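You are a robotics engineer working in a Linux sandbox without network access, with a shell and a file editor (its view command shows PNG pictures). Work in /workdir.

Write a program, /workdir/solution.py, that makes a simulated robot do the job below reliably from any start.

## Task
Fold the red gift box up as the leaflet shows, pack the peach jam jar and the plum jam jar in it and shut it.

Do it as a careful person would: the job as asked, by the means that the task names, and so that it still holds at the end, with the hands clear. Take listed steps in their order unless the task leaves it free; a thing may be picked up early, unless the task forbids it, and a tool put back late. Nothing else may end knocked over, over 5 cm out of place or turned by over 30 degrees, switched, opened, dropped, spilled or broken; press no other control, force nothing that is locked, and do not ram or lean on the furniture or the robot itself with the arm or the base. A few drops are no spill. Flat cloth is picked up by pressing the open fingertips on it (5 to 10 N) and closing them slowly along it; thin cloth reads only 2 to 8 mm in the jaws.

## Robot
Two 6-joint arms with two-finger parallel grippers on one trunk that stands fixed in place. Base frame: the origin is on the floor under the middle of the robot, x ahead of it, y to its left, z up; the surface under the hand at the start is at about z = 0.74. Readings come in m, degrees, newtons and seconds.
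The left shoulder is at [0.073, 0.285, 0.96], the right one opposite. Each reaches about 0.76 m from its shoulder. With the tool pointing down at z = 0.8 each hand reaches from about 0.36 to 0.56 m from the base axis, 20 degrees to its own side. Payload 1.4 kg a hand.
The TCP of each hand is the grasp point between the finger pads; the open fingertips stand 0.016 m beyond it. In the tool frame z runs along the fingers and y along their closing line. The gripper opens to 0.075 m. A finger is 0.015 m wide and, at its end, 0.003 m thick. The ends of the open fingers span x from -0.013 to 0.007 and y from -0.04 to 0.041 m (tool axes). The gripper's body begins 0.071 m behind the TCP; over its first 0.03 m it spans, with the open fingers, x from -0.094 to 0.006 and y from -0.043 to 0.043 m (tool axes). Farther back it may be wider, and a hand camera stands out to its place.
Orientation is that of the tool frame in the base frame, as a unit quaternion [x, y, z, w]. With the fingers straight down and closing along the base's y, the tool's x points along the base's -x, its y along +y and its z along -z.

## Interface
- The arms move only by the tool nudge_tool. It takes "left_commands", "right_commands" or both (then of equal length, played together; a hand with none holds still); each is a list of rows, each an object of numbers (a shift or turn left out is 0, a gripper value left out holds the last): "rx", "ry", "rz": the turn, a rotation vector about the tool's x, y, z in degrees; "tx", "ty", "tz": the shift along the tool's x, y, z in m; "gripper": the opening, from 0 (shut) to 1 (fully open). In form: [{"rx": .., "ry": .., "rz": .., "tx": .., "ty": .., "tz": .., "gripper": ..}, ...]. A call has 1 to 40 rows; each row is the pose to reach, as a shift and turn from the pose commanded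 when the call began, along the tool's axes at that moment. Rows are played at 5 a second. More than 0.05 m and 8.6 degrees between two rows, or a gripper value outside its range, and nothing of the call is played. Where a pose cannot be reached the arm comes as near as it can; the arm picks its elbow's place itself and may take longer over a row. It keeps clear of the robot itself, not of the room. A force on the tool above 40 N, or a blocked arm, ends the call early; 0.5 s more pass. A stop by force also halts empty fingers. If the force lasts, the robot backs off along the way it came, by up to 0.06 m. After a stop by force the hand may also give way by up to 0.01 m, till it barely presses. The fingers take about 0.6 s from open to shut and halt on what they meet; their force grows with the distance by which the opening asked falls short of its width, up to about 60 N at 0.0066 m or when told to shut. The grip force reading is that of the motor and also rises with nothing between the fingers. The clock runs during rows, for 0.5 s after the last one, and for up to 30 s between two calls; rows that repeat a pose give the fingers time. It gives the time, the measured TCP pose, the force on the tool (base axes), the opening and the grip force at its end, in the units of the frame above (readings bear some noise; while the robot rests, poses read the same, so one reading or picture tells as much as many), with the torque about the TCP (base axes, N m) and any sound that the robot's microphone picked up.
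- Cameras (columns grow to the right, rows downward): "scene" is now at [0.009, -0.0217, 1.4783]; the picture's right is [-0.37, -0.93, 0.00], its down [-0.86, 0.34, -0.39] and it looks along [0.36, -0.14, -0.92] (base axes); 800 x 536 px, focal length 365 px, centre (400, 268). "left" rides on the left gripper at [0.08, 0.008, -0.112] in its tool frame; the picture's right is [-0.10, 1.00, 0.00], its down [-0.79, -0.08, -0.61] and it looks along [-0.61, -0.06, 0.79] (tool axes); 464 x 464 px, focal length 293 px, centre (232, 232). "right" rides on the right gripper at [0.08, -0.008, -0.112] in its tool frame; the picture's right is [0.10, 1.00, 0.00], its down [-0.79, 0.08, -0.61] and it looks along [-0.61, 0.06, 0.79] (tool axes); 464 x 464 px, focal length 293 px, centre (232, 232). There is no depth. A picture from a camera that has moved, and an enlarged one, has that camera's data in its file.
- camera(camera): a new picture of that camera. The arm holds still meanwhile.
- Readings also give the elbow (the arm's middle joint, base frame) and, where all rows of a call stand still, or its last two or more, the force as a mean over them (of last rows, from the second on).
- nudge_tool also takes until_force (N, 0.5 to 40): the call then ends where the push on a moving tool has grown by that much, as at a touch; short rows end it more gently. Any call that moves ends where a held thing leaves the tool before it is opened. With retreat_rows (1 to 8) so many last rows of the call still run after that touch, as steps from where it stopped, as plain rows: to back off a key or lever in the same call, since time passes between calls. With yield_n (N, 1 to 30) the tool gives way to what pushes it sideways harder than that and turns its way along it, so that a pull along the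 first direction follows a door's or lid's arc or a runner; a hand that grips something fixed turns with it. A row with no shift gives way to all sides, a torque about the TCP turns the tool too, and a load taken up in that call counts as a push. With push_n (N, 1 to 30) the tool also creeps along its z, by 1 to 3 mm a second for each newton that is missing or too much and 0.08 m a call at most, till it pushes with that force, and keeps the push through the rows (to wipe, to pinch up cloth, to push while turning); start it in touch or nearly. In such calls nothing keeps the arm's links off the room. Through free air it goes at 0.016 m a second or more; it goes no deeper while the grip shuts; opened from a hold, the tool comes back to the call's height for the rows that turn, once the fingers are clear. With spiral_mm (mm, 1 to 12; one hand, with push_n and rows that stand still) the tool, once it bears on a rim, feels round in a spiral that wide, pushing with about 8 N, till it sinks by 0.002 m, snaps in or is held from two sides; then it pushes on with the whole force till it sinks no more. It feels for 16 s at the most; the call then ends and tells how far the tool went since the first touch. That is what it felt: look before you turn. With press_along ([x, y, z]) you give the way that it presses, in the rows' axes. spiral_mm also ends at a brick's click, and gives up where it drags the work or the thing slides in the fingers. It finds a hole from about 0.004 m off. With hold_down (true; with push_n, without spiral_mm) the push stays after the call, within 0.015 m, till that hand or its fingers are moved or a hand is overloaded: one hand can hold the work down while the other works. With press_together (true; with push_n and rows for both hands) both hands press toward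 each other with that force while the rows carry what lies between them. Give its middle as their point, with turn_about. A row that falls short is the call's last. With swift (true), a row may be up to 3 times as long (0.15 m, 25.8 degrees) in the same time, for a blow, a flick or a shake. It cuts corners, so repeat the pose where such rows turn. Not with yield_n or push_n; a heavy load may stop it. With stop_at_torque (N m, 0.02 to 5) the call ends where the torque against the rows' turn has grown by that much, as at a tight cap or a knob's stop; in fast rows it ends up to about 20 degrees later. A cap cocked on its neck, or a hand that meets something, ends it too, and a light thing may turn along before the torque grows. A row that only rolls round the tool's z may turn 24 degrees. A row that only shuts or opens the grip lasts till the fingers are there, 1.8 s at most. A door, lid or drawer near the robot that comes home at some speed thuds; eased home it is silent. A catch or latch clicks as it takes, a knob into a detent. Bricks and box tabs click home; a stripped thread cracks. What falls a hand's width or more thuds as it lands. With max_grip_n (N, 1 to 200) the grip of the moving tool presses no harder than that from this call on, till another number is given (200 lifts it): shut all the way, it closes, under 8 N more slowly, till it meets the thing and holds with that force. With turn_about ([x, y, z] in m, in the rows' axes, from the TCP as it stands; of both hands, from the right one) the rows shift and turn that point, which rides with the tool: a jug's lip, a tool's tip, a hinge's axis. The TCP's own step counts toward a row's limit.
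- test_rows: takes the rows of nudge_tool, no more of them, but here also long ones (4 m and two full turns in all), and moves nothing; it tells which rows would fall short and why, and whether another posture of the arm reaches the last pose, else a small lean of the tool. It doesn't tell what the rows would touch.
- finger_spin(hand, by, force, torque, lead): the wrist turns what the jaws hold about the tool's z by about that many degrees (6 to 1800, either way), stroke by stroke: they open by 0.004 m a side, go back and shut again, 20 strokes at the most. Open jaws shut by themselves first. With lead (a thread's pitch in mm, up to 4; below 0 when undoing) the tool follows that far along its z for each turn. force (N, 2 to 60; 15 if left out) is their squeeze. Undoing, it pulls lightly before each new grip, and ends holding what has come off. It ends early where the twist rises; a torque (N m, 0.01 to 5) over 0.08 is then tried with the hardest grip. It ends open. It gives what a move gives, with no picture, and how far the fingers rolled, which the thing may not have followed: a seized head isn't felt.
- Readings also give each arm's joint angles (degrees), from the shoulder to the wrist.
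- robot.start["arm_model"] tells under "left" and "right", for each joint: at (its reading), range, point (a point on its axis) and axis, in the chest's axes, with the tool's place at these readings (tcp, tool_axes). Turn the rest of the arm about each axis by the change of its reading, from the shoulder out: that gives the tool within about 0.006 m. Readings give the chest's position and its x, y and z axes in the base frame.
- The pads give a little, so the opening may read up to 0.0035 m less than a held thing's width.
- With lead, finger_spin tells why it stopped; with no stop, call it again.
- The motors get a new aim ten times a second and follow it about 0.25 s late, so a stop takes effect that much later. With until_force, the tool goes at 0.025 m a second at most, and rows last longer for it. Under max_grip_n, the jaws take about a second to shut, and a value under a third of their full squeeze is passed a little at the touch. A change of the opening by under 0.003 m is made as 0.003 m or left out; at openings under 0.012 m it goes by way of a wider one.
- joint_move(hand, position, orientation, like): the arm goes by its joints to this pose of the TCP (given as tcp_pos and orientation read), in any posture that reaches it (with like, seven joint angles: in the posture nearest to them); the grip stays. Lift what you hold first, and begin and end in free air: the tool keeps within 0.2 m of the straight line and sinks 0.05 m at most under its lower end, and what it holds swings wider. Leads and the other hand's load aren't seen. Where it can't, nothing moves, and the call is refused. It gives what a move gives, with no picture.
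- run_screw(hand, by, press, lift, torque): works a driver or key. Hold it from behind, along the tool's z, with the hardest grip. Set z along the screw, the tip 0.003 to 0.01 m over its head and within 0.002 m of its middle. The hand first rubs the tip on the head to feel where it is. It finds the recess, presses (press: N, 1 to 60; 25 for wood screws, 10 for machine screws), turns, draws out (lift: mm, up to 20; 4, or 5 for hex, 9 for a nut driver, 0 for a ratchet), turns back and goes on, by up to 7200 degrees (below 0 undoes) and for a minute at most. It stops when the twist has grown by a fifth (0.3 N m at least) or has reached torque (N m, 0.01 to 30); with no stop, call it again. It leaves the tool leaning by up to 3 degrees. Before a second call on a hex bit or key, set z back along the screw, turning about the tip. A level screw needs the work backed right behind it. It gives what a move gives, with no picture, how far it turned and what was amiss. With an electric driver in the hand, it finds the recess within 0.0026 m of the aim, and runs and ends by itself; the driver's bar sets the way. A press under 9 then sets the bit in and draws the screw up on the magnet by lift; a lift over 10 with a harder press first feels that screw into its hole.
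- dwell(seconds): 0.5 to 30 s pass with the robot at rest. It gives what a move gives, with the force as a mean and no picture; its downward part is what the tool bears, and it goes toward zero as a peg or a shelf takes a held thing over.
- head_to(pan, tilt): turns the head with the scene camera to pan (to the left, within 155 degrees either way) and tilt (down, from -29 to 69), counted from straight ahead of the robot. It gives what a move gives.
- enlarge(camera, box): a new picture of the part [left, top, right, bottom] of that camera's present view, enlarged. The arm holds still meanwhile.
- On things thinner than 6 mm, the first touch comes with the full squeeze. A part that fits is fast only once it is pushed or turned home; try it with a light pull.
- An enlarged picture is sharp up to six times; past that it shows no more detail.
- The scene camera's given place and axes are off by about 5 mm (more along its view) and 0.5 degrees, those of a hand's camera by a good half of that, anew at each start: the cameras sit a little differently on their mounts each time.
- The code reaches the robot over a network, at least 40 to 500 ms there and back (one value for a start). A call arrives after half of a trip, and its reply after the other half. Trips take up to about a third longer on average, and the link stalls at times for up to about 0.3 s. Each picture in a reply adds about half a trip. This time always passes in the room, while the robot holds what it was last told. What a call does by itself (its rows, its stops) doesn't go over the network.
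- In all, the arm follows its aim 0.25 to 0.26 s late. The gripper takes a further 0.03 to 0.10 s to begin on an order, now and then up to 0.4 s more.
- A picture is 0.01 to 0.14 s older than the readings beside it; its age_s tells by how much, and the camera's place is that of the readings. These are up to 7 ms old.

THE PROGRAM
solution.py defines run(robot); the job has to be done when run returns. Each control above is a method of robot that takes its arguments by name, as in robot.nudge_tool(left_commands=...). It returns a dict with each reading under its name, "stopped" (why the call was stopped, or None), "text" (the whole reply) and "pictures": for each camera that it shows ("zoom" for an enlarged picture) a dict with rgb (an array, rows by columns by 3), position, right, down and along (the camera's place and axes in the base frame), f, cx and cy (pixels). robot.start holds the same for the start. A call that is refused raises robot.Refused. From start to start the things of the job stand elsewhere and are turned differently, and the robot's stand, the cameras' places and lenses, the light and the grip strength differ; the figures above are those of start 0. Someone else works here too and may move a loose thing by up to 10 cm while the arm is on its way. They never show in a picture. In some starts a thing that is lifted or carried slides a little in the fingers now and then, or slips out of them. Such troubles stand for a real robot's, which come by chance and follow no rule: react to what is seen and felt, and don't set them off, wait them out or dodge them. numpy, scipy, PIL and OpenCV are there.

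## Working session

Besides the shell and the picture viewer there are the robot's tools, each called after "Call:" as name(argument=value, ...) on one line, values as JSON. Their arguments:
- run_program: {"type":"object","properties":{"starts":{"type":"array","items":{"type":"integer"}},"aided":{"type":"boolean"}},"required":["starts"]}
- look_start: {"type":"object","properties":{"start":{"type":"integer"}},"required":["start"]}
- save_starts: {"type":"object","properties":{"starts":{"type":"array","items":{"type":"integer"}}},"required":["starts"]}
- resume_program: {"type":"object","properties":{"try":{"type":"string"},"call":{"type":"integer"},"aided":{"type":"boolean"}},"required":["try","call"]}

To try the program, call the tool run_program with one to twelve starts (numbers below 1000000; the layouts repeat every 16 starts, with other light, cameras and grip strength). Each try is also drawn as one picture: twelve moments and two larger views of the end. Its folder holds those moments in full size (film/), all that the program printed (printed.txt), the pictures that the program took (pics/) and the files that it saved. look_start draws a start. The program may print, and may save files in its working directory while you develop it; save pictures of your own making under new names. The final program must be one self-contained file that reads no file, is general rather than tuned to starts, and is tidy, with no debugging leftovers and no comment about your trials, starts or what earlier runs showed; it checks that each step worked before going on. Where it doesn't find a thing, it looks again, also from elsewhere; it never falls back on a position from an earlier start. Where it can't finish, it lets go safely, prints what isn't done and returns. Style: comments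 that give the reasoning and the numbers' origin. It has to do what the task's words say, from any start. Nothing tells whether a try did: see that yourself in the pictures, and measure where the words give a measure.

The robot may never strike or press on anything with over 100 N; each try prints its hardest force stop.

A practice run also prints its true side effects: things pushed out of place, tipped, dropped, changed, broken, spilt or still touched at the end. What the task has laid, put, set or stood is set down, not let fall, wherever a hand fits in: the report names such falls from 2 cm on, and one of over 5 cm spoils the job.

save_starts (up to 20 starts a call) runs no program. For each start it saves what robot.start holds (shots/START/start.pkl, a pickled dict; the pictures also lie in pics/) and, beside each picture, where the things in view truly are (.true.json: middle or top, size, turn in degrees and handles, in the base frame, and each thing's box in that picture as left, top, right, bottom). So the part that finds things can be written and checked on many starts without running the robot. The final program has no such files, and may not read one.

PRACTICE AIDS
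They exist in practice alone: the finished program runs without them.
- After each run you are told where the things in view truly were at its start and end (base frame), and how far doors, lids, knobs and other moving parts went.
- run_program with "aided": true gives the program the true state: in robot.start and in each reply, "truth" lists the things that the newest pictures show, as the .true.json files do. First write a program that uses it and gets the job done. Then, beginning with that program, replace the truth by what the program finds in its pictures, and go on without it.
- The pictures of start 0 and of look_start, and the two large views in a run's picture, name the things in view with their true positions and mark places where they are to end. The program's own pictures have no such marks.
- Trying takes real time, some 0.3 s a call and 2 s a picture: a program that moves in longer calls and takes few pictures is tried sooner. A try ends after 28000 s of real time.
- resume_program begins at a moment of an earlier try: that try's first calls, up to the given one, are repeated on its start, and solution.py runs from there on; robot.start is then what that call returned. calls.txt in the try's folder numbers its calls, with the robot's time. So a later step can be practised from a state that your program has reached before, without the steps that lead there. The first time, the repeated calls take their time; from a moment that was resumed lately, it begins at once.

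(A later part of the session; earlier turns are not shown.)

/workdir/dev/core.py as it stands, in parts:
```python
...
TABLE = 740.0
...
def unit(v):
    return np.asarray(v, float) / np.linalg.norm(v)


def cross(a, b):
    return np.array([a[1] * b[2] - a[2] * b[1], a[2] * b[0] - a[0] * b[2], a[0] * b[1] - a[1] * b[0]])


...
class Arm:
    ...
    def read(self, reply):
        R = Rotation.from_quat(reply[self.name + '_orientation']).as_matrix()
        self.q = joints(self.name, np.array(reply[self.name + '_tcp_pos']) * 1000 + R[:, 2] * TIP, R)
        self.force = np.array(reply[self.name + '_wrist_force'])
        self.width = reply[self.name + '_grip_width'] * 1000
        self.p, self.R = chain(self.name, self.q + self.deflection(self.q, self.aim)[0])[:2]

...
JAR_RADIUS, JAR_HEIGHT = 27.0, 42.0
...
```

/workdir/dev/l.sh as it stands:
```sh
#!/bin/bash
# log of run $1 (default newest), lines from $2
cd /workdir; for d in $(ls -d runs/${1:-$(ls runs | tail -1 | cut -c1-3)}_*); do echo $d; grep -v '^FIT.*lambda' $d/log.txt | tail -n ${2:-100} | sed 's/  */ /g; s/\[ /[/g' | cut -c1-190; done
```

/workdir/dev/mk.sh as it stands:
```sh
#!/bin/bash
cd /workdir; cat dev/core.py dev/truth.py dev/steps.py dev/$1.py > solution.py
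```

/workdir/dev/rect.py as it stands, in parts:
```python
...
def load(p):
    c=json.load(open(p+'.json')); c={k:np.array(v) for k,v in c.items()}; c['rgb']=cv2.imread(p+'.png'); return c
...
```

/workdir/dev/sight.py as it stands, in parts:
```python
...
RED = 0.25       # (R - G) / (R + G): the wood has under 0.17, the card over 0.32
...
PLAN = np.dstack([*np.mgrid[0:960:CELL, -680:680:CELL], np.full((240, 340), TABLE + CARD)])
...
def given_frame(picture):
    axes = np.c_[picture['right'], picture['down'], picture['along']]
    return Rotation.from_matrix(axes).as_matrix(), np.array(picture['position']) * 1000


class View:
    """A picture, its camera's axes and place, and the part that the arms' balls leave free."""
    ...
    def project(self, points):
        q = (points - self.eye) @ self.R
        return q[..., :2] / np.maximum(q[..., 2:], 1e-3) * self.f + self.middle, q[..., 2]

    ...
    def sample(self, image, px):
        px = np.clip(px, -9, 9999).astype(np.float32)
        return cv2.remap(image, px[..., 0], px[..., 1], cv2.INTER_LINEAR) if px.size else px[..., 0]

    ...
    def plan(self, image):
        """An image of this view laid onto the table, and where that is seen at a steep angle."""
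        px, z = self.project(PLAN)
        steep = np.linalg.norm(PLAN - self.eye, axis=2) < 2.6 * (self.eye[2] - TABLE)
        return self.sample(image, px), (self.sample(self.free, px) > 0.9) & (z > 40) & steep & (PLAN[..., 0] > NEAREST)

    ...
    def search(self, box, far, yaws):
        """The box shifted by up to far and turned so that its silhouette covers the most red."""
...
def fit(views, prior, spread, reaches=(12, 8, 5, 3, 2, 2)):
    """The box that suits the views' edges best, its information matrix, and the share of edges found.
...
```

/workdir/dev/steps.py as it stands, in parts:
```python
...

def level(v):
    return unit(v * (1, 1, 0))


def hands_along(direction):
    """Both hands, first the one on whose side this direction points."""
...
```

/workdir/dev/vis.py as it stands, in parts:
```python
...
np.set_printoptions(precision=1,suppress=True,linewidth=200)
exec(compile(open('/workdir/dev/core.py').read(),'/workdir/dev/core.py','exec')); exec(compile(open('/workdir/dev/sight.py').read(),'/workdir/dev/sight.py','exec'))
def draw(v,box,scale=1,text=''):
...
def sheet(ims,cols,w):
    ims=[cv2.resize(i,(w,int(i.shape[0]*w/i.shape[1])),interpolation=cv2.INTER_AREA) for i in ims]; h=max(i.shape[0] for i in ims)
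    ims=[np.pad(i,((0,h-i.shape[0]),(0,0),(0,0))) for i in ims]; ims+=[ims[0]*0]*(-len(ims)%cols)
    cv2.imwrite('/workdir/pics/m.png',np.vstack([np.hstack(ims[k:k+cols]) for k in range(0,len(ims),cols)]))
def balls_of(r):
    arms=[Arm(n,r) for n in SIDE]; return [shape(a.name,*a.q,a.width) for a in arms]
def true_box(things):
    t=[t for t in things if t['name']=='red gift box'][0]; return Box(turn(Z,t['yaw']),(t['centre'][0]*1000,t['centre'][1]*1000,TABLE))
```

View /workdir/pics/m.png

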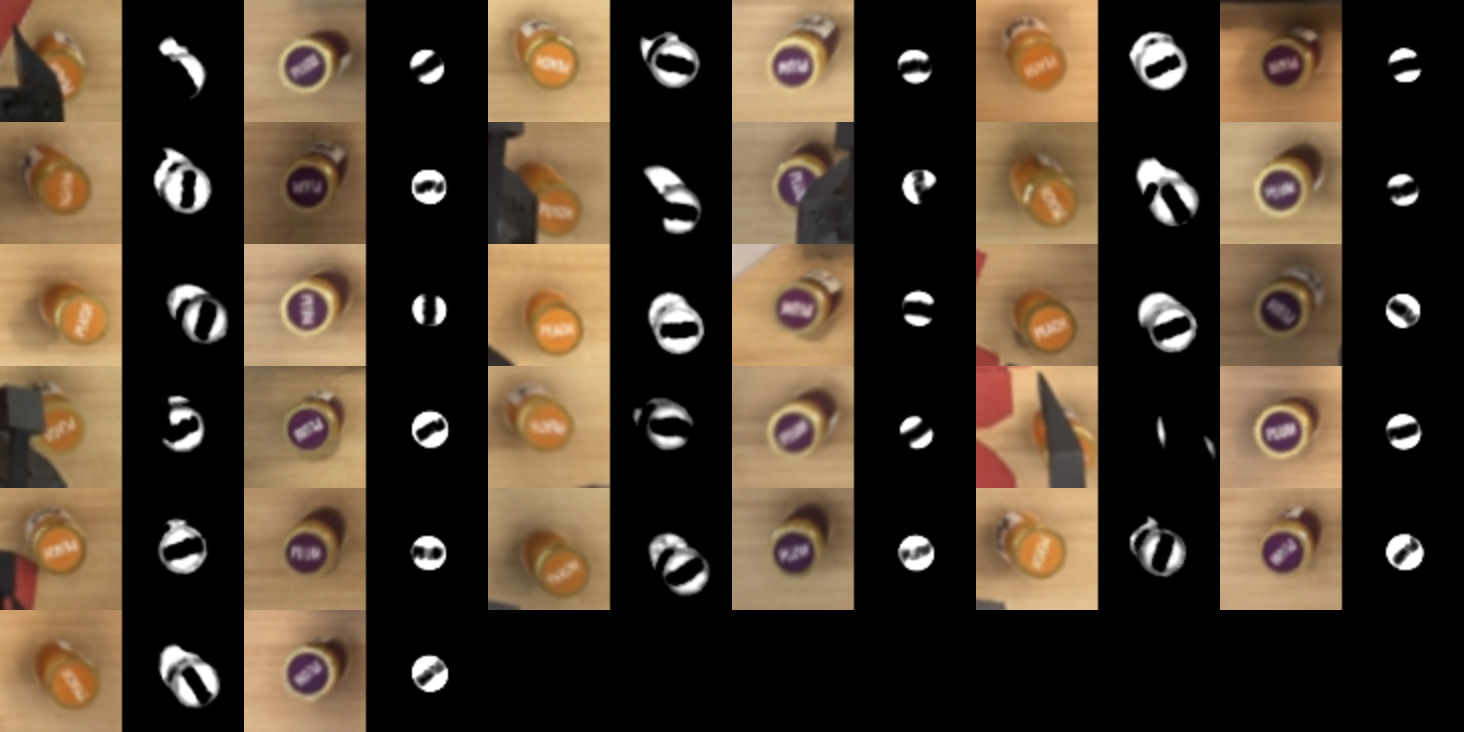

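```bash
cd /workdir && cat >> dev/sight.py <<'E'


def ratio(a, b):
    return (a - b) / (a + b + 12)


def spot_jar(view, name, around, far):
    """Where a jar's lid shows best within far of a place, and how well, from 0 to 1.

    The lids are orange and purple; wood and card lie between them in (G - B) / (G + B). The rim
    that is turned away from the camera counts most, since the jar's side has the same colour.
    """
    k = np.arange(-far - 40, far + 41, 2.0)
    grid = np.dstack([*np.meshgrid(k, k, indexing='ij'), np.full((len(k), len(k)), JAR_HEIGHT)]) + around
    px = view.project(grid)[0]
    r, g, b = view.sample(view.rgb, px).transpose(2, 0, 1)
    if name == 'peach':
        lid, radius = np.clip((ratio(g, b) - 0.24) / 0.08, 0, 1) * (ratio(r, g) > 0.1), 26
    else:
        lid, radius = np.clip((-0.03 - ratio(g, b)) / 0.08, 0, 1) * (r > g), 19
    lid = cv2.morphologyEx(np.float32(lid * view.sample(view.free, px)), cv2.MORPH_CLOSE, np.ones((7, 7)))
    offset = np.mgrid[-40:41:2, -40:41:2].transpose(1, 2, 0)
    d = np.linalg.norm(offset, axis=2)
    best = grid.reshape(-1, 3)[cv2.blur(lid, (radius, radius)).argmax()]
    disc, rim = d < radius, (d > radius) & (d < radius + 9) & (offset @ level(best - view.eye)[:2] > -8)
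    score = cv2.filter2D(lid, -1, disc / disc.sum() - rim / rim.sum())
    return grid.reshape(-1, 3)[score.argmax()] - Z * JAR_HEIGHT, score.max()


def table_top(view):
    """The cells of the top view that show the table, and the least x of the leaflet behind it.

    Wood, card and jars are warm in colour; the leaflet, the walls and the floor are not.
    """
    warm, seen = view.plan(ratio(view.rgb[..., 0], view.rgb[..., 2]))
    wood = np.median(warm[seen & (np.abs(PLAN[..., 0] - 420) < 120) & (np.abs(PLAN[..., 1]) < 480)
                          & (view.plan(view.red)[0] < RED)])
    table = np.uint8(warm > 0.62 * wood)
    pale = cv2.morphologyEx(np.uint8(seen & (table == 0)), cv2.MORPH_OPEN, np.ones((3, 22)))
    behind = PLAN[..., 0][(pale > 0) & (PLAN[..., 0] > 450) & (np.abs(PLAN[..., 1]) < 380)]
    return cv2.morphologyEx(table, cv2.MORPH_CLOSE, np.ones((25, 25))) > 0, behind.min(initial=800)
E
cat > /tmp/a.py <<'E'
exec(open('/workdir/dev/vis.py').read())
ims=[]
for i in range(16):
    st=pickle.load(open(f'/workdir/shots/{i}/start.pkl','rb')); TT=json.load(open(f'/workdir/shots/{i}/pics/000_scene.true.json'))['things']; T=true_box(TT)
    pic=st['pictures']['scene']; v=View(pic,*given_frame(pic),balls_of(st))
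    f,H,q=fit([v],v.search(T,30,[-1,1]),[20,20,8,.6,.6,3]+[.01]*16,(4,3,2,2)); Q=T.R@f.R.T; v=View(pic,Q@v.R,T.t+Q@(v.eye-f.t),balls_of(st))
    o=[]
    for name in('peach','plum'):
        p,s=spot_jar(v,name,np.array([440,0,TABLE]),520); t=[t for t in TT if name in t['name']]
        o+=[(p[:2]-np.array(t[0]['centre'][:2])*1000) if t else None,round(float(s),2)]
    tab,room=table_top(v); print(i,*o,room,[590,780,720,620,720,760,625,670,750,600,740,710,770,720,690,680][i])
    top=v.plan(v.rgb)[0]*(.4+.6*tab[...,None]); top[int(room/4)]=(0,255,0); ims.append(top[::-1,::-1,::-1].astype('u1'))
sheet(ims,4,340)
E
python3 /tmp/a.py
```

```text
Traceback (most recent call last):
  File "/tmp/a.py", line 9, in <module>
    p,s=spot_jar(v,name,np.array([440,0,TABLE]),520); t=[t for t in TT if name in t['name']]
        ~~~~~~~~^^^^^^^^^^^^^^^^^^^^^^^^^^^^^^^^^^^^
  File "/workdir/dev/sight.py", line 191, in spot_jar
    disc, rim = d < radius, (d > radius) & (d < radius + 9) & (offset @ level(best - view.eye)[:2] > -8)
                                                                        ^^^^^
NameError: name 'level' is not defined. Did you mean: 'eval'?
```

View /workdir/pics/m.png

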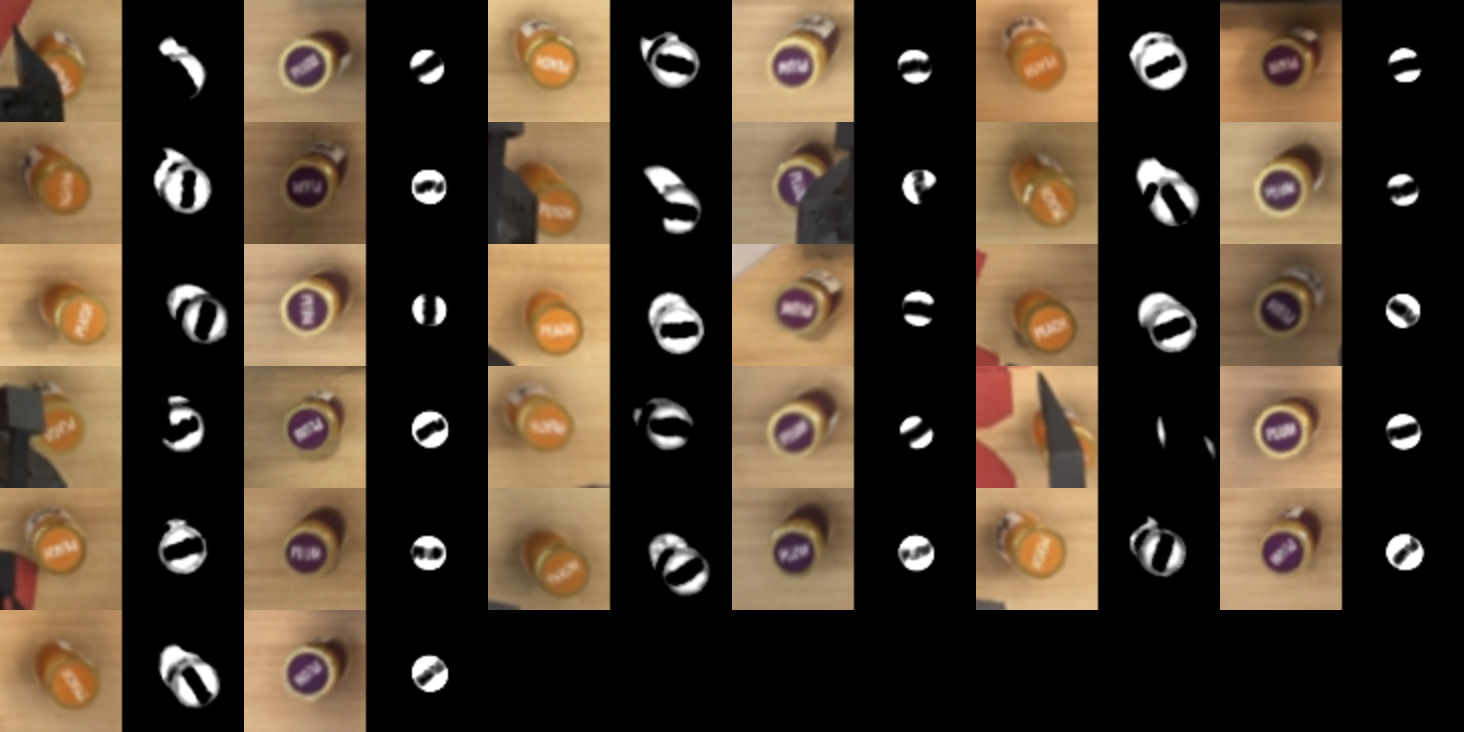

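```bash
cd /workdir && python3 - <<'E'
s=open('dev/steps.py').read(); f='''def level(v):
    return unit(v * (1, 1, 0))


'''
s=s.replace(f,''); open('dev/steps.py','w').write(s)
c=open('dev/core.py').read(); c=c.replace('def cross(a, b):',f+'def cross(a, b):'); open('dev/core.py','w').write(c)
E
python3 /tmp/a.py
```

```text
0 [-5.  1.] 0.38 [-3. -1.] 0.68 596.0 590
1 [0. 1.] 0.83 [ 0. -1.] 0.73 784.0 780
2 [ 2. -3.] 0.94 [-1. -1.] 0.66 724.0 720
3 [-12. -18.] 0.47 [0. 0.] 0.55 620.0 620
4 [-1. -3.] 0.5 [1. 0.] 0.63 720.0 720
5 [-17. -23.] 0.38 [-3.  1.] 0.63 744.0 760
6 [-4.  0.] 0.62 [ 0. -2.] 0.72 636.0 625
7 [0. 1.] 0.85 [ 0. -1.] 0.66 788.0 670
8 [1. 0.] 0.89 [-5. -1.] 0.79 752.0 750
9 [-1.  1.] 0.33 [0. 2.] 0.92 652.0 600
10 [-13. -11.] 0.19 [ 1. -1.] 0.6 736.0 740
11 [-266. -569.] 0.01 [ 1. -1.] 0.82 720.0 710
12 [3. 0.] 0.68 [0. 0.] 0.81 776.0 770
13 [-3. -1.] 0.86 [3. 2.] 0.86 708.0 720
14 [ 0. -1.] 0.85 [1. 0.] 0.91 692.0 690
15 [-22. -41.] 0.13 [0. 0.] 0.89 700.0 680
```

```bash
cd /workdir && python3 - <<'E'
s=open('dev/sight.py').read(); i=s.index('def spot_jar'); j=s.index('def table_top')
s=s[:i]+'''def spot_jar(view, name, around, far):
    """Where a jar stands, within far of a place, and how wide its lid shows, as a share of the true width.

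    The lids are orange and purple; wood and card lie between them in (G - B) / (G + B). The jar's
    side may have the same colour, so the middle is taken from the rim that faces away.
    """
    k = np.arange(-far, far + 1, 1 + far / 200)
    grid = np.dstack([*np.meshgrid(k, k, indexing='ij'), np.full((len(k), len(k)), JAR_HEIGHT)]) + around
    px = view.project(grid)[0]
    r, g, b = view.sample(view.rgb, px).transpose(2, 0, 1)
    if name == 'peach':
        lid, radius = (ratio(g, b) > 0.26) & (ratio(r, g) > 0.1), 26
    else:
        lid, radius = (ratio(g, b) < -0.06) & (r > g), 19
    lid &= view.sample(view.free, px) > 0.9
    size = int(44 / (k[1] - k[0]))
    best = grid.reshape(-1, 3)[cv2.blur(np.float32(lid), (size, size)).argmax()]
    lid = cv2.morphologyEx(np.uint8(lid), cv2.MORPH_OPEN, np.ones((2, 2)), anchor=(0, 0)) > 0
    points = grid[lid & (np.linalg.norm(grid - best, axis=2) < radius + 28)]
    if len(points) < 20:
        return best, 0.0
    away = level(best - view.eye)
    across = cross(Z, away)
    end = np.percentile(points @ away, 99.5)
    low, high = np.percentile(points[points @ away > end - 1.4 * radius] @ across, (0.5, 99.5))
    return away * (end - (high - low) / 2) + across * (low + high) / 2 + Z * around[2], (high - low) / 2 / radius


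'''+s[j:]
s=s.replace("""    lid = cv2.morphologyEx(np.uint8(lid), cv2.MORPH_OPEN, np.ones((2, 2)), anchor=(0, 0)) > 0
""","""    lid = cv2.medianBlur(np.uint8(lid), 3) > 0
""")
open('dev/sight.py','w').write(s)
E
python3 /tmp/a.py
```

```text
0 [ 6.6 15.3] 0.4 [-3.8  4. ] 0.88 596.0 590
1 [-0.2 -0.1] 0.94 [0.4 1. ] 0.88 784.0 780
2 [ 1.7 -3.2] 0.99 [-2.4  3.2] 0.85 724.0 720
3 [-16.  -21.4] 0.83 [-1.3  4.7] 0.66 620.0 620
4 [-3.6 -1.8] 0.83 [ 1.1 -7.4] 0.64 720.0 720
5 [-29.  -27.9] 0.55 [-0.6  1. ] 0.75 744.0 760
6 [0.  4.4] 0.8 [ 1.2 -2.5] 0.79 636.0 625
7 [-0.8  0.3] 0.95 [-0.5 -1.1] 0.87 788.0 670
8 [2.2 1. ] 0.93 [-2.7 -1.7] 0.75 752.0 750
9 [ 1.6 10. ] 0.6 [0.1 0.8] 0.88 652.0 600
10 [-20.9 -21.2] 0.71 [-0.6  0.2] 0.81 736.0 740
11 [-267.6 -579.4] 0.0 [0.3 0.7] 0.89 720.0 710
12 [5.5 7.5] 0.72 [-1.2 -0.6] 0.88 776.0 770
13 [-1.8 -0.2] 0.88 [2.7 1.2] 0.91 708.0 720
14 [2.1 0.7] 0.89 [-0.2  0.6] 0.94 692.0 690
15 [-22.4 -43.8] 0.0 [ 0.  -0.7] 0.9 700.0 680
```

View /workdir/pics/m.png

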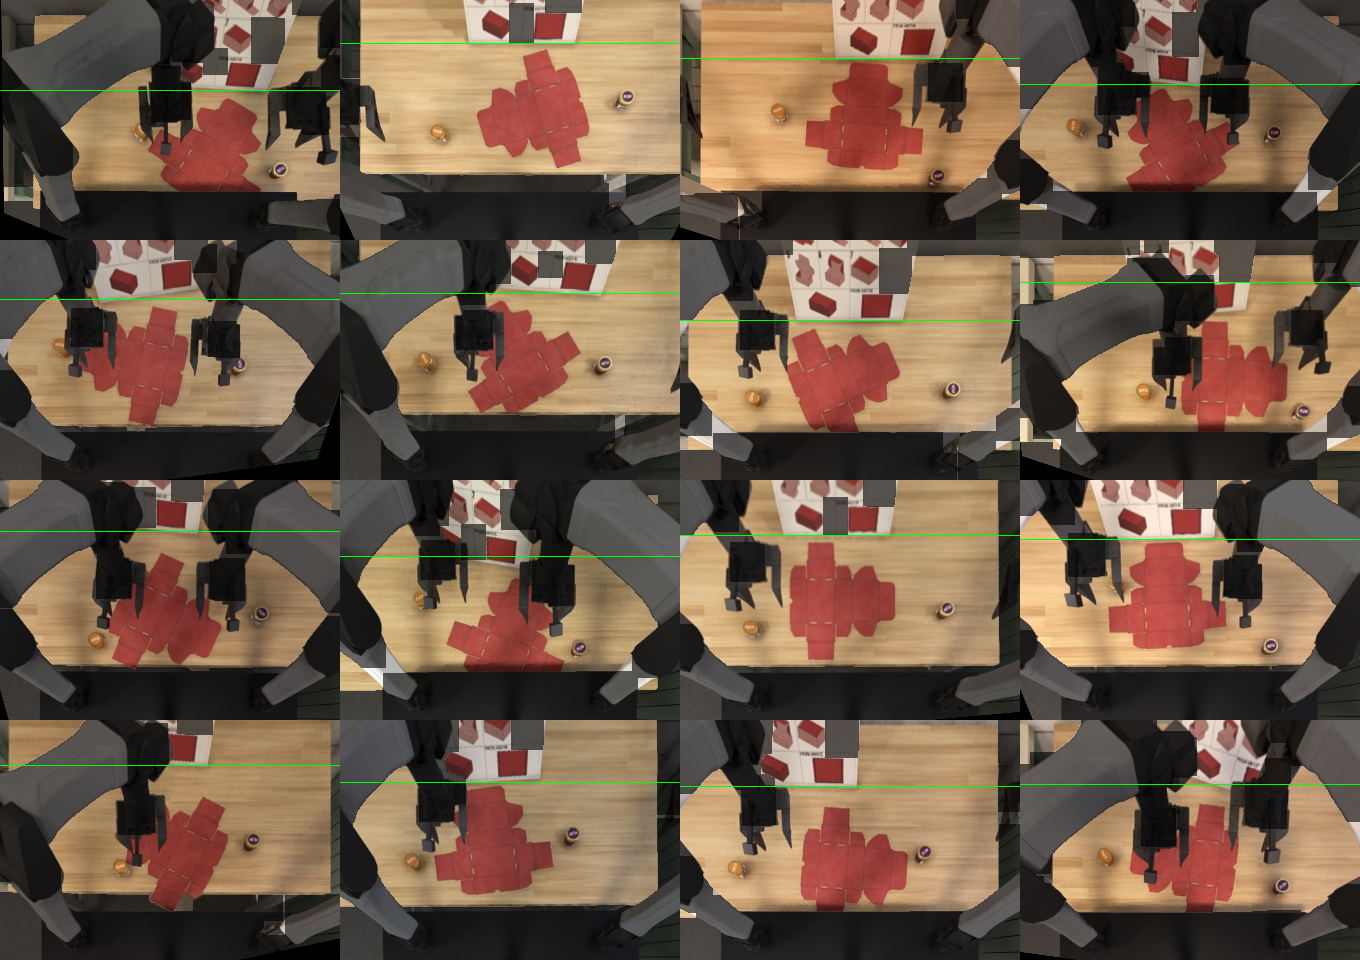

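```bash
cd /workdir && dev/l.sh 053 70 | cut -c1-170; dev/l.sh 049 75 | cut -c1-150
```

```text
runs/053_start2
FIT roll_side.work [26, 40] 
under l t459 tip [-223.1 8.8 -25.3] err [-4.1 0.8 -1.6] F [-1.2 -1.1 -1.3] w0.0/38 | back=82 front=86 LBE=88 LFE=88 RFE=90 RI=108 RO=90 RT=73 | box [1. 1.] -1 5
level l t460 tip [-224. 8.7 5. ] err [-4.3 0.7 -1.3] F [-1. -0.7 -1. ] w0.0/38 | back=82 front=86 LBE=88 LFE=88 LI=3 LO=6 LT=3 RFE=90 RI=107 RO=90 RT=73 | box [1. 2.] -1 
roll [44, 0, 0] l t463 tip [-182.8 10.2 76. ] err [0.5 2.2 1. ] F [-2. 0. 0.5] w0.0/38 | back=82 front=86 LBE=88 LFE=88 LI=13 LO=31 LT=14 RFE=90 RI=108 RO=90 RT=73 | box 
roll [85, 8, 0] l t466 tip [-100.1 7.6 118.2] err [1. -0.4 0.9] F [-2. -0.5 -0.6] w0.0/38 | back=82 front=86 LBE=88 LFE=88 LI=6 LO=83 LT=7 RFE=90 RI=107 RO=90 RT=73 | box
roll [90, 50, 0] l t469 tip [-76.9 9.2 95.9] err [7.4 -1.7 4.8] F [-0.8 1.1 2.4] w54.1/0 | back=82 front=85 LBE=91 LFE=91 LI=14 LO=90 LT=35 RFE=90 RI=108 RO=90 RT=72 | bo
roll [90, 90, 0] l t471 tip [-61.4 30.1 85. ] err [8.4 7.7 23.5] F [-5.8 -7.9 16.6] w53.7/0 | back=82 front=85 LBE=103 LFE=115 LI=11 LO=92 LT=49 RFE=90 RI=108 RO=90 RT=72
roll [90, 90, 40] l t473 tip [-76.4 36.6 43.8] err [-2.6 2.6 1.2] F [0.6 -0.5 2.6] w43.2/1 | back=82 front=85 LBE=94 LFE=90 LI=64 LO=90 LT=82 RFE=90 RI=107 RO=90 RT=73 | 
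roll [90, 90, 82] l t474 tip [-80.4 36.2 36.3] err [6.5 2.2 7.8] F [0.9 -3.1 4.3] w17.3/7 | back=83 front=85 LBE=90 LFE=89 LI=91 LO=89 LT=78 RFE=90 RI=108 RO=90 RT=73 | b
clamped l t476 tip [-83.6 34.7 35.9] err [6.3 0.7 7.9] F [-1.6 -2.8 5.1] w9.2/56 | back=83 front=85 LBE=90 LFE=90 LI=110 LO=90 LT=70 RFE=90 RI=107 RO=90 RT=73 | box [7. 1
loose l t478 tip [-83.8 34.9 35.7] err [6.1 0.9 7.7] F [-1.4 -4.4 5. ] w9.9/8 | back=82 front=85 LBE=90 LFE=90 LI=110 LO=90 LT=70 RFE=90 RI=107 RO=90 RT=73 | box [7. 16.]
press 5 l t479 tip [-82.3 36.9 33.9] err [7.6 2.9 11.9] F [-1.1 -3.8 9.7] w10.2/7 | back=82 front=85 LBE=90 LFE=90 LI=108 LO=90 LT=72 RFE=90 RI=107 RO=90 RT=73 | box [7. 
press 6 l t481 tip [-81.5 38.8 29.6] err [8.4 4.8 13.6] F [-1.5 -3.4 10.5] w10.5/8 | back=82 front=85 LBE=90 LFE=90 LI=108 LO=90 LT=72 RFE=90 RI=107 RO=90 RT=73 | box [7.
press 12 l t482 tip [-80.8 40.9 24.4] err [9.1 6.9 10.4] F [1.2 -2.8 12. ] w10.9/4 | back=83 front=85 LBE=90 LFE=90 LI=104 LO=90 LT=76 RFE=90 RI=107 RO=90 RT=73 | box [7.
press 18 l t483 tip [-79.7 41.9 24.7] err [10.2 7.9 11.7] F [1.8 -3.2 17.6] w10.9/4 | back=83 front=85 LBE=90 LFE=90 LI=100 LO=90 LT=80 RFE=90 RI=107 RO=90 RT=73 | box [7
 TEXT ['heard: click, click']
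press 24 l t485 tip [-79.4 41.7 23.4] err [10.5 7.7 11.4] F [0.4 -6.5 26.1] w10.9/5 | back=83 front=85 LBE=90 LFE=90 LI=99 LO=90 LT=81 RFE=90 RI=107 RO=90 RT=73 | box [7.
held l t489 tip [-84. 34. 21.] err [5.9 -0. 1. ] F [0.4 -1. 0.1] w8.8/56 | back=85 front=86 LBE=90 LFE=90 LI=99 LO=90 LT=82 RFE=90 RI=107 RO=90 RT=73 | box [6. 14.] -5 0
CHECKPOINT side2 053_start2 call 188 t 489.3 | [393. 8.] -87 back=85 front=86 LBE=90 LFE=90 LI=99 LO=90 LT=82 RFE=90 RI=107 RO=90 RT=73
off l t492 tip [-89.3 -22.2 75.5] err [0.6 0.3 -1.1] F [2.1 1.2 -1.2] w29.9/0 | back=85 front=86 LBE=90 LFE=90 LI=99 LO=90 LT=81 RFE=90 RI=107 RO=90 RT=73 | box [6. 14.] 
off r t499 tip [90.9 -37.6 89.7] err [0.3 -1.3 -2.2] F [-0.7 0.6 -1. ] w29.6/0 | back=86 front=87 LFE=90 LI=99 LO=90 LT=81 RFE=90 RI=105 RO=90 RT=74 | box [5. 13.] -4 0
FIT seat_wall.work [15, 8] 
 TEXT ['heard: click, click']
brace r t510 tip [89.2 -9.5 73.8] err [0.7 0.5 1. ] F [-0. 0.4 13.9] w0.0/43 | back=88 front=89 LI=99 LT=81 lid=-2 RBE=90 RFE=90 RI=98 RO=90 RT=81 | box [0. 0.] 0 0
CHECKPOINT walls 053_start2 call 200 t 515.1 | [408. 3.] -90 LFE=90 LI=99 LO=90 LT=81 RFE=90 RI=98 RO=90 RT=81
FIT pack_jar.carry [26, -30] 
jar l t522 tip [-447.2 -78. 16.6] err [-0.2 -0. 1.6] F [-1. -1.1 -0.2] w53.0/27 | front=89 LBE=90 LFE=90 LI=99 LO=90 LT=81 RFE=90 RI=98 RO=90 RT=81 | box [0. 0.] 0 0
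beside l t526 tip [-185.9 -36. 26.4] err [-0.9 -6. -1.6] F [-0.1 -1. -0.9] w53.0/27 | back=89 front=89 LBE=90 LFE=90 LI=99 LO=90 LT=81 RFE=90 RI=98 | box [0. 0.] 0 0
above l t529 tip [-37.8 -4.6 96.2] err [-2.8 -4.6 -3.8] F [-1.9 -0.7 -2. ] w53.0/27 | back=89 front=89 LBE=90 LFE=90 LI=99 LO=90 LT=81 RI=98 RT=81 | box [0. 0.] 0 0
down l t532 tip [-36.9 -3.2 20.4] err [-1.9 -3.2 3.4] F [-1.2 -1.6 7. ] w53.0/27 | back=89 front=89 LBE=90 LFE=90 LI=99 LO=90 LT=81 RFE=90 RI=98 RO=90 RT=81 | box [0. 0.]
out l t534 tip [-37.5 -15.6 83.7] err [-2.5 -0.6 -4.3] F [-0.1 0.4 -0.5] w62.9/0 | back=89 front=89 LBE=90 LFE=90 LI=99 LO=90 LT=81 RFE=90 RI=98 RT=81 | box [-3. -1.] -1 
FIT pack_jar.carry [26, -30] 
jar r t546 tip [457. -70.3 15.2] err [-0.3 -1.2 0.2] F [-0.6 0.8 1.1] w53.0/26 | LFE=90 LI=99 LO=90 LT=81 RFE=90 RI=98 RO=90 RT=81 | box [0. 0.] 0 0
beside r t550 tip [185.7 -35.1 25.9] err [0.7 -5.1 -2.1] F [1.7 -1.2 -1. ] w53.0/27 | back=89 front=89 LFE=90 LI=99 LT=81 RFE=90 RI=98 RO=90 RT=81 | box [0. 0.] 0 0
above r t553 tip [38.1 -4.2 95. ] err [3.1 -4.2 -5. ] F [0.9 -1.3 -1.7] w53.0/27 | back=89 front=89 LFE=90 LI=99 LT=81 RFE=90 RI=98 RO=90 RT=81 | box [0. 0.] 0 0
down r t556 tip [36.8 -3.8 18.2] err [1.8 -3.8 1.2] F [1. -0.4 3.4] w53.0/27 | back=89 front=89 LBE=90 LFE=90 LI=99 LO=90 LT=81 RFE=90 RI=98 RO=90 RT=81 | box [0. 0.] 0 0
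out r t558 tip [37. -16.8 84.6] err [2. -1.8 -3.4] F [0.2 -0.2 -0.6] w62.9/0 | back=89 front=89 LFE=90 LI=99 LT=81 RFE=90 RI=98 RO=90 RT=81 | box [1. 0.] 0 0
CHECKPOINT packed 053_start2 call 219 t 562.9 | [407. 5.] -91 LFE=90 LI=99 LO=90 LT=81 RFE=90 RI=98 RO=90 RT=81
FIT shut_lid.hold [26] 
pinched l t571 tip [-90.5 -21.1 34.9] err [-0.5 -1.1 1.7] F [-0.3 -1.4 0.3] w8.8/47 | back=89 front=89 LBE=90 LFE=90 LI=99 LO=90 LT=81 RFE=90 RI=98 RT=81 | box [0. 0.] 0 
ERROR Unfit('box') [('run', 557), ('main', 1124), ('shut_lid', 1113)]
runs/049_start2
FIT turn_front_ear.work [50, 'left', [60, 90], [0.34, 0.41, -0.85], 40] 
brace r t177 tip [60.1 90.5 6.7] err [0.1 0.5 0.8] F [-0.2 0.7 10.6] w40.1/0 | front=84 LBE=91 RFE=-36 | box [0. 0.] 0 0
pinched l t184 tip [-125.3 -82.8 43.2] err [1.3 -0.1 0.2] F [0.5 0.1 -0.2] w2.0/56 | front=90 LBE=91 LFE=-36 | box [-0. 1.] 0 0
rolled l t188 tip [-118.4 -22. 43.4] err [0.5 -0. 0.4] F [1.1 0.8 0.3] w2.0/56 | front=90 LBE=91 LFE=49 | box [-0. 1.] 0 0
rest l t194 tip [-135.5 -53.6 89.7] err [-0.8 -2.3 -3.3] F [0.7 0.5 -0.8] w20.1/0 | front=85 LBE=91 LFE=6 | box [-0. 1.] 0 0
FIT turn_front_ear.work [170, 'left', [60, 90], [-0.18, 0.5, -0.85], 40] 
brace r t211 tip [60.7 89.5 5.3] err [0.7 -0.5 -0.6] F [0.6 -2. 12.4] w40.1/0 | front=85 LBE=91 RFE=-36 | box [0. 0.] 0 0
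pinched l t218 tip [-135.8 -53. 42.8] err [-1. -1.3 -0.2] F [-0.5 -0.5 -0.6] w2.0/56 | front=90 LBE=91 LFE=6 | box [0. 0.] 0 0
rolled l t224 tip [-42.5 -46.6 43.9] err [3.2 2.1 0.9] F [2.7 1.5 1.5] w2.0/56 | front=89 LBE=91 LFE=166 RFE=-36 | box [-1. -0.] 0 0
rest l t231 tip [-91.2 -12.5 90.5] err [-2. -1. -2.5] F [-0.6 -0.3 -1.1] w20.1/0 | front=85 LBE=91 LFE=88 | box [-1. -0.] 0 0
FIT turn_front_ear.work [60, 'right', [-60, 90], [0.09, -0.52, -0.85], 40] 
brace l t248 tip [-61.4 96.1 7.1] err [-1.4 6.1 1.2] F [-0. 0.1 12.4] w39.8/0 | front=85 LBE=77 LFE=88 | box [1. -2.] 1 0
pinched r t256 tip [124.8 -83.1 44.4] err [-1.9 -0.5 1.4] F [-0.7 -0.7 0.1] w2.0/56 | front=90 LBE=77 LFE=88 RFE=-37 | box [2. -1.] 1 0
rolled r t259 tip [113.9 -25.2 43.6] err [1.4 -7.6 0.6] F [0.1 -1. 1. ] w2.0/56 | front=91 LBE=77 LFE=88 RFE=59 | box [2. -1.] 1 0
rest r t265 tip [134.5 -48.3 90.7] err [0.5 -1.4 -2.3] F [0.1 0.1 -0.5] w20.1/0 | front=85 LBE=77 LFE=88 RFE=11 | box [1. -1.] 2 0
FIT turn_front_ear.work [170, 'right', [-60, 170], [0.34, -0.41, -0.85], 40] 
brace l t285 tip [-61.3 170.3 7.2] err [-1.3 0.3 1.3] F [-0. -1. 12.2] w40.1/0 | front=85 LBE=77 LFE=88 | box [0. 0.] 0 0
pinched r t292 tip [136.1 -52.2 42.8] err [1.9 -4.4 -0.2] F [1.3 -0.5 1.7] w2.0/55 | front=91 LBE=77 RFE=12 | box [0. 0.] 0 0
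rolled r t298 tip [44.9 -49.4 43.4] err [-0.7 -0.7 0.4] F [-1.2 0.5 0.4] w2.0/56 | front=90 LBE=77 LFE=88 RFE=166 | box [1. -0.] 0 0
rest r t305 tip [89.9 -12.4 90. ] err [0.7 -0.9 -3. ] F [0.5 -0.4 -0.5] w20.1/0 | front=85 LBE=77 RFE=88 | box [1. -0.] 0 0
CHECKPOINT fears 049_start2 call 110 t 312.7 | [385. 0.] -89 LFE=88 RFE=88
FIT raise_panel.work [[-90, 82], [30, 85], 'left', [0.34, 0.41, -0.85], 40] 
brace r t322 tip [29.3 85.4 7.7] err [-0.7 0.4 1.8] F [-0. -1.1 17.8] w39.8/0 | front=85 LBE=77 LFE=88 RFE=88 | box [0. 0.] 0 0
flat l t332 tip [-55.8 81. 7.2] err [-1.4 -1. -0.7] F [-0.6 -0.9 6.1] w0.0/41 | front=85 LBE=172 LFE=88 RFE=88 | box [0. 0.] 0 0
rest l t336 tip [-102.9 80.4 63.7] err [0.9 -1.6 -4.7] F [0.1 -0.9 -0.6] w0.0/40 | LBE=99 LFE=88 RFE=88 | box [0. 0.] 0 0
FIT raise_panel.work [[90, 82], [-30, 85], 'right', [0.34, -0.41, -0.85], 40] 
brace l t355 tip [-29.4 86.1 8.7] err [0.6 1.1 2.8] F [0.5 -0.7 17.3] w40.1/0 | front=85 LBE=92 LFE=88 RFE=88 | box [0. 0.] 0 0
lifted r t367 tip [117.9 79.7 24.7] err [6.6 -2.3 -9.5] F [5.2 -1. 1.1] w40.5/3 | LBE=92 LFE=88 RBE=25 RFE=88 | box [0. 1.] 0 0
let go r t369 tip [130.9 81.2 25. ] err [0.2 -0.8 -3.5] F [-0.9 2.7 -1.1] w40.1/0 | LBE=92 LFE=88 RBE=8 RFE=88 | box [0. 1.] 0 0
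flat r t380 tip [56.5 82.6 6.7] err [2. 0.6 -1.3] F [0.9 0.4 6.7] w0.0/42 | front=85 LBE=92 LFE=88 RBE=172 RFE=88 | box [0. 1.] 0 0
rest r t383 tip [102.9 79.6 66.5] err [-1. -2.4 -1.9] F [0. 2.5 -1.4] w0.0/43 | front=85 LBE=92 LFE=88 RBE=94 RFE=88 | box [0. 1.] 0 0
CHECKPOINT bears 049_start2 call 134 t 392.6 | [386. 0.] -89 LFE=88 RFE=88
FIT raise_back.stage ['right', 0, '.'] 
pinched r t399 tip [87.7 95.2 33.9] err [0. -1.3 0.4] F [0.5 -2.3 0.1] w2.0/56 | front=85 LBE=92 RBE=90 RFE=88 | box [-6. 0.] 0 0
cranked 50 r t403 tip [84.3 60.4 57.3] err [-3.4 2.6 4.7] F [-0.9 1.5 6.8] w2.0/56 | back=50 front=85 LBE=92 LFE=88 RBE=89 RFE=88 | box [-6. 6.] 0 0
FIT raise_back.stage ['left', 6, 'right'] 
pinched l t409 tip [-89.7 56.5 53.5] err [-0.7 -1.1 0.8] F [1.1 -0.4 1. ] w2.0/56 | back=50 LBE=91 LFE=88 RFE=88 | box [0. 0.] 0 0
cranked 88 l t419 tip [-87.3 30.9 45.2] err [1.7 4.9 2.7] F [0.2 0.2 7.7] w2.0/56 | back=88 front=85 LBE=91 LFE=88 RFE=88 | box [0. 7.] 0 1
CHECKPOINT back 049_start2 call 147 t 419.4 | [387. 6.] -89 back=88 front=85 LFE=88 RBE=89 RFE=88
FIT roll_side.work [26, 40] 
under r t427 tip [221.2 8. -26.2] err [2.3 0. -2.5] F [1.2 0.2 -0. ] w0.0/43 | back=89 front=85 LFE=88 LO=6 RBE=89 RFE=88 | box [-0. -1.] 0 6
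level r t429 tip [222.2 8. 4. ] err [2.5 0. -2.3] F [1.2 0.1 -0.1] w0.0/43 | back=88 front=85 LFE=88 LO=2 RBE=89 RFE=88 RI=2 RO=6 RT=3 | box [-1. -2.]
roll [44, 0, 0] r t432 tip [183.3 7.9 75.4] err [0. -0.1 0.4] F [1.8 -0.9 -0.3] w0.0/43 | back=88 front=85 LFE=88 LO=2 RBE=89 RFE=88 RI=10 RO=32 RT=11
roll [85, 8, 0] r t435 tip [101.1 6.9 115.3] err [-0.1 -1.1 -0. ] F [2. -0.4 -0.1] w0.0/43 | back=88 front=85 LFE=88 LO=2 RBE=89 RFE=88 RI=5 RO=82 RT=
roll [90, 50, 0] r t438 tip [79.2 7.5 94.5] err [-6.6 -0.5 4.6] F [0.5 0.4 2.5] w54.1/0 | back=88 front=85 LFE=88 RBE=90 RFE=90 RI=14 RO=90 RT=36 | bo
roll [90, 90, 0] r t439 tip [71.3 12. 66.8] err [-0.5 4. 5.2] F [-1.1 -1.3 5.2] w54.1/0 | back=88 front=85 LFE=88 RBE=90 RFE=90 RI=13 RO=90 RT=70 | bo
roll [90, 90, 40] r t441 tip [79.7 10.7 42.4] err [6.8 2.7 1.6] F [-0.3 -0.3 4.5] w44.2/0 | back=88 front=86 LFE=88 lid=-4 RBE=90 RFE=90 RI=37 RO=89 R
roll [90, 90, 82] r t443 tip [85.4 11.7 30.2] err [-1. 3.7 8.8] F [-0. -0.9 5. ] w20.1/27 | back=88 front=86 LFE=88 RBE=90 RFE=90 RI=79 RO=90 RT=86 | 
clamped r t445 tip [90.2 11.8 29.5] err [0.3 3.8 9.5] F [1. -1.1 4.3] w8.8/56 | back=88 front=86 LFE=88 RBE=90 RFE=90 RI=107 RO=90 RT=73 | box [-1. 3.
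CHECKPOINT side1 049_start2 call 165 t 445.1 | [387. 6.] -89 back=88 front=86 LFE=88 RBE=90 RFE=90 RI=107 RO=90 RT=73
CHECKPOINT side1b 049_start2 call 168 t 451.6 | [393. 8.] -87 back=82 front=86 LBE=88 LFE=88 RFE=90 RI=107 RO=90 RT=73
ERROR Unfit('box') [('run', 552), ('main', 969), ('roll_side', 957)]
```

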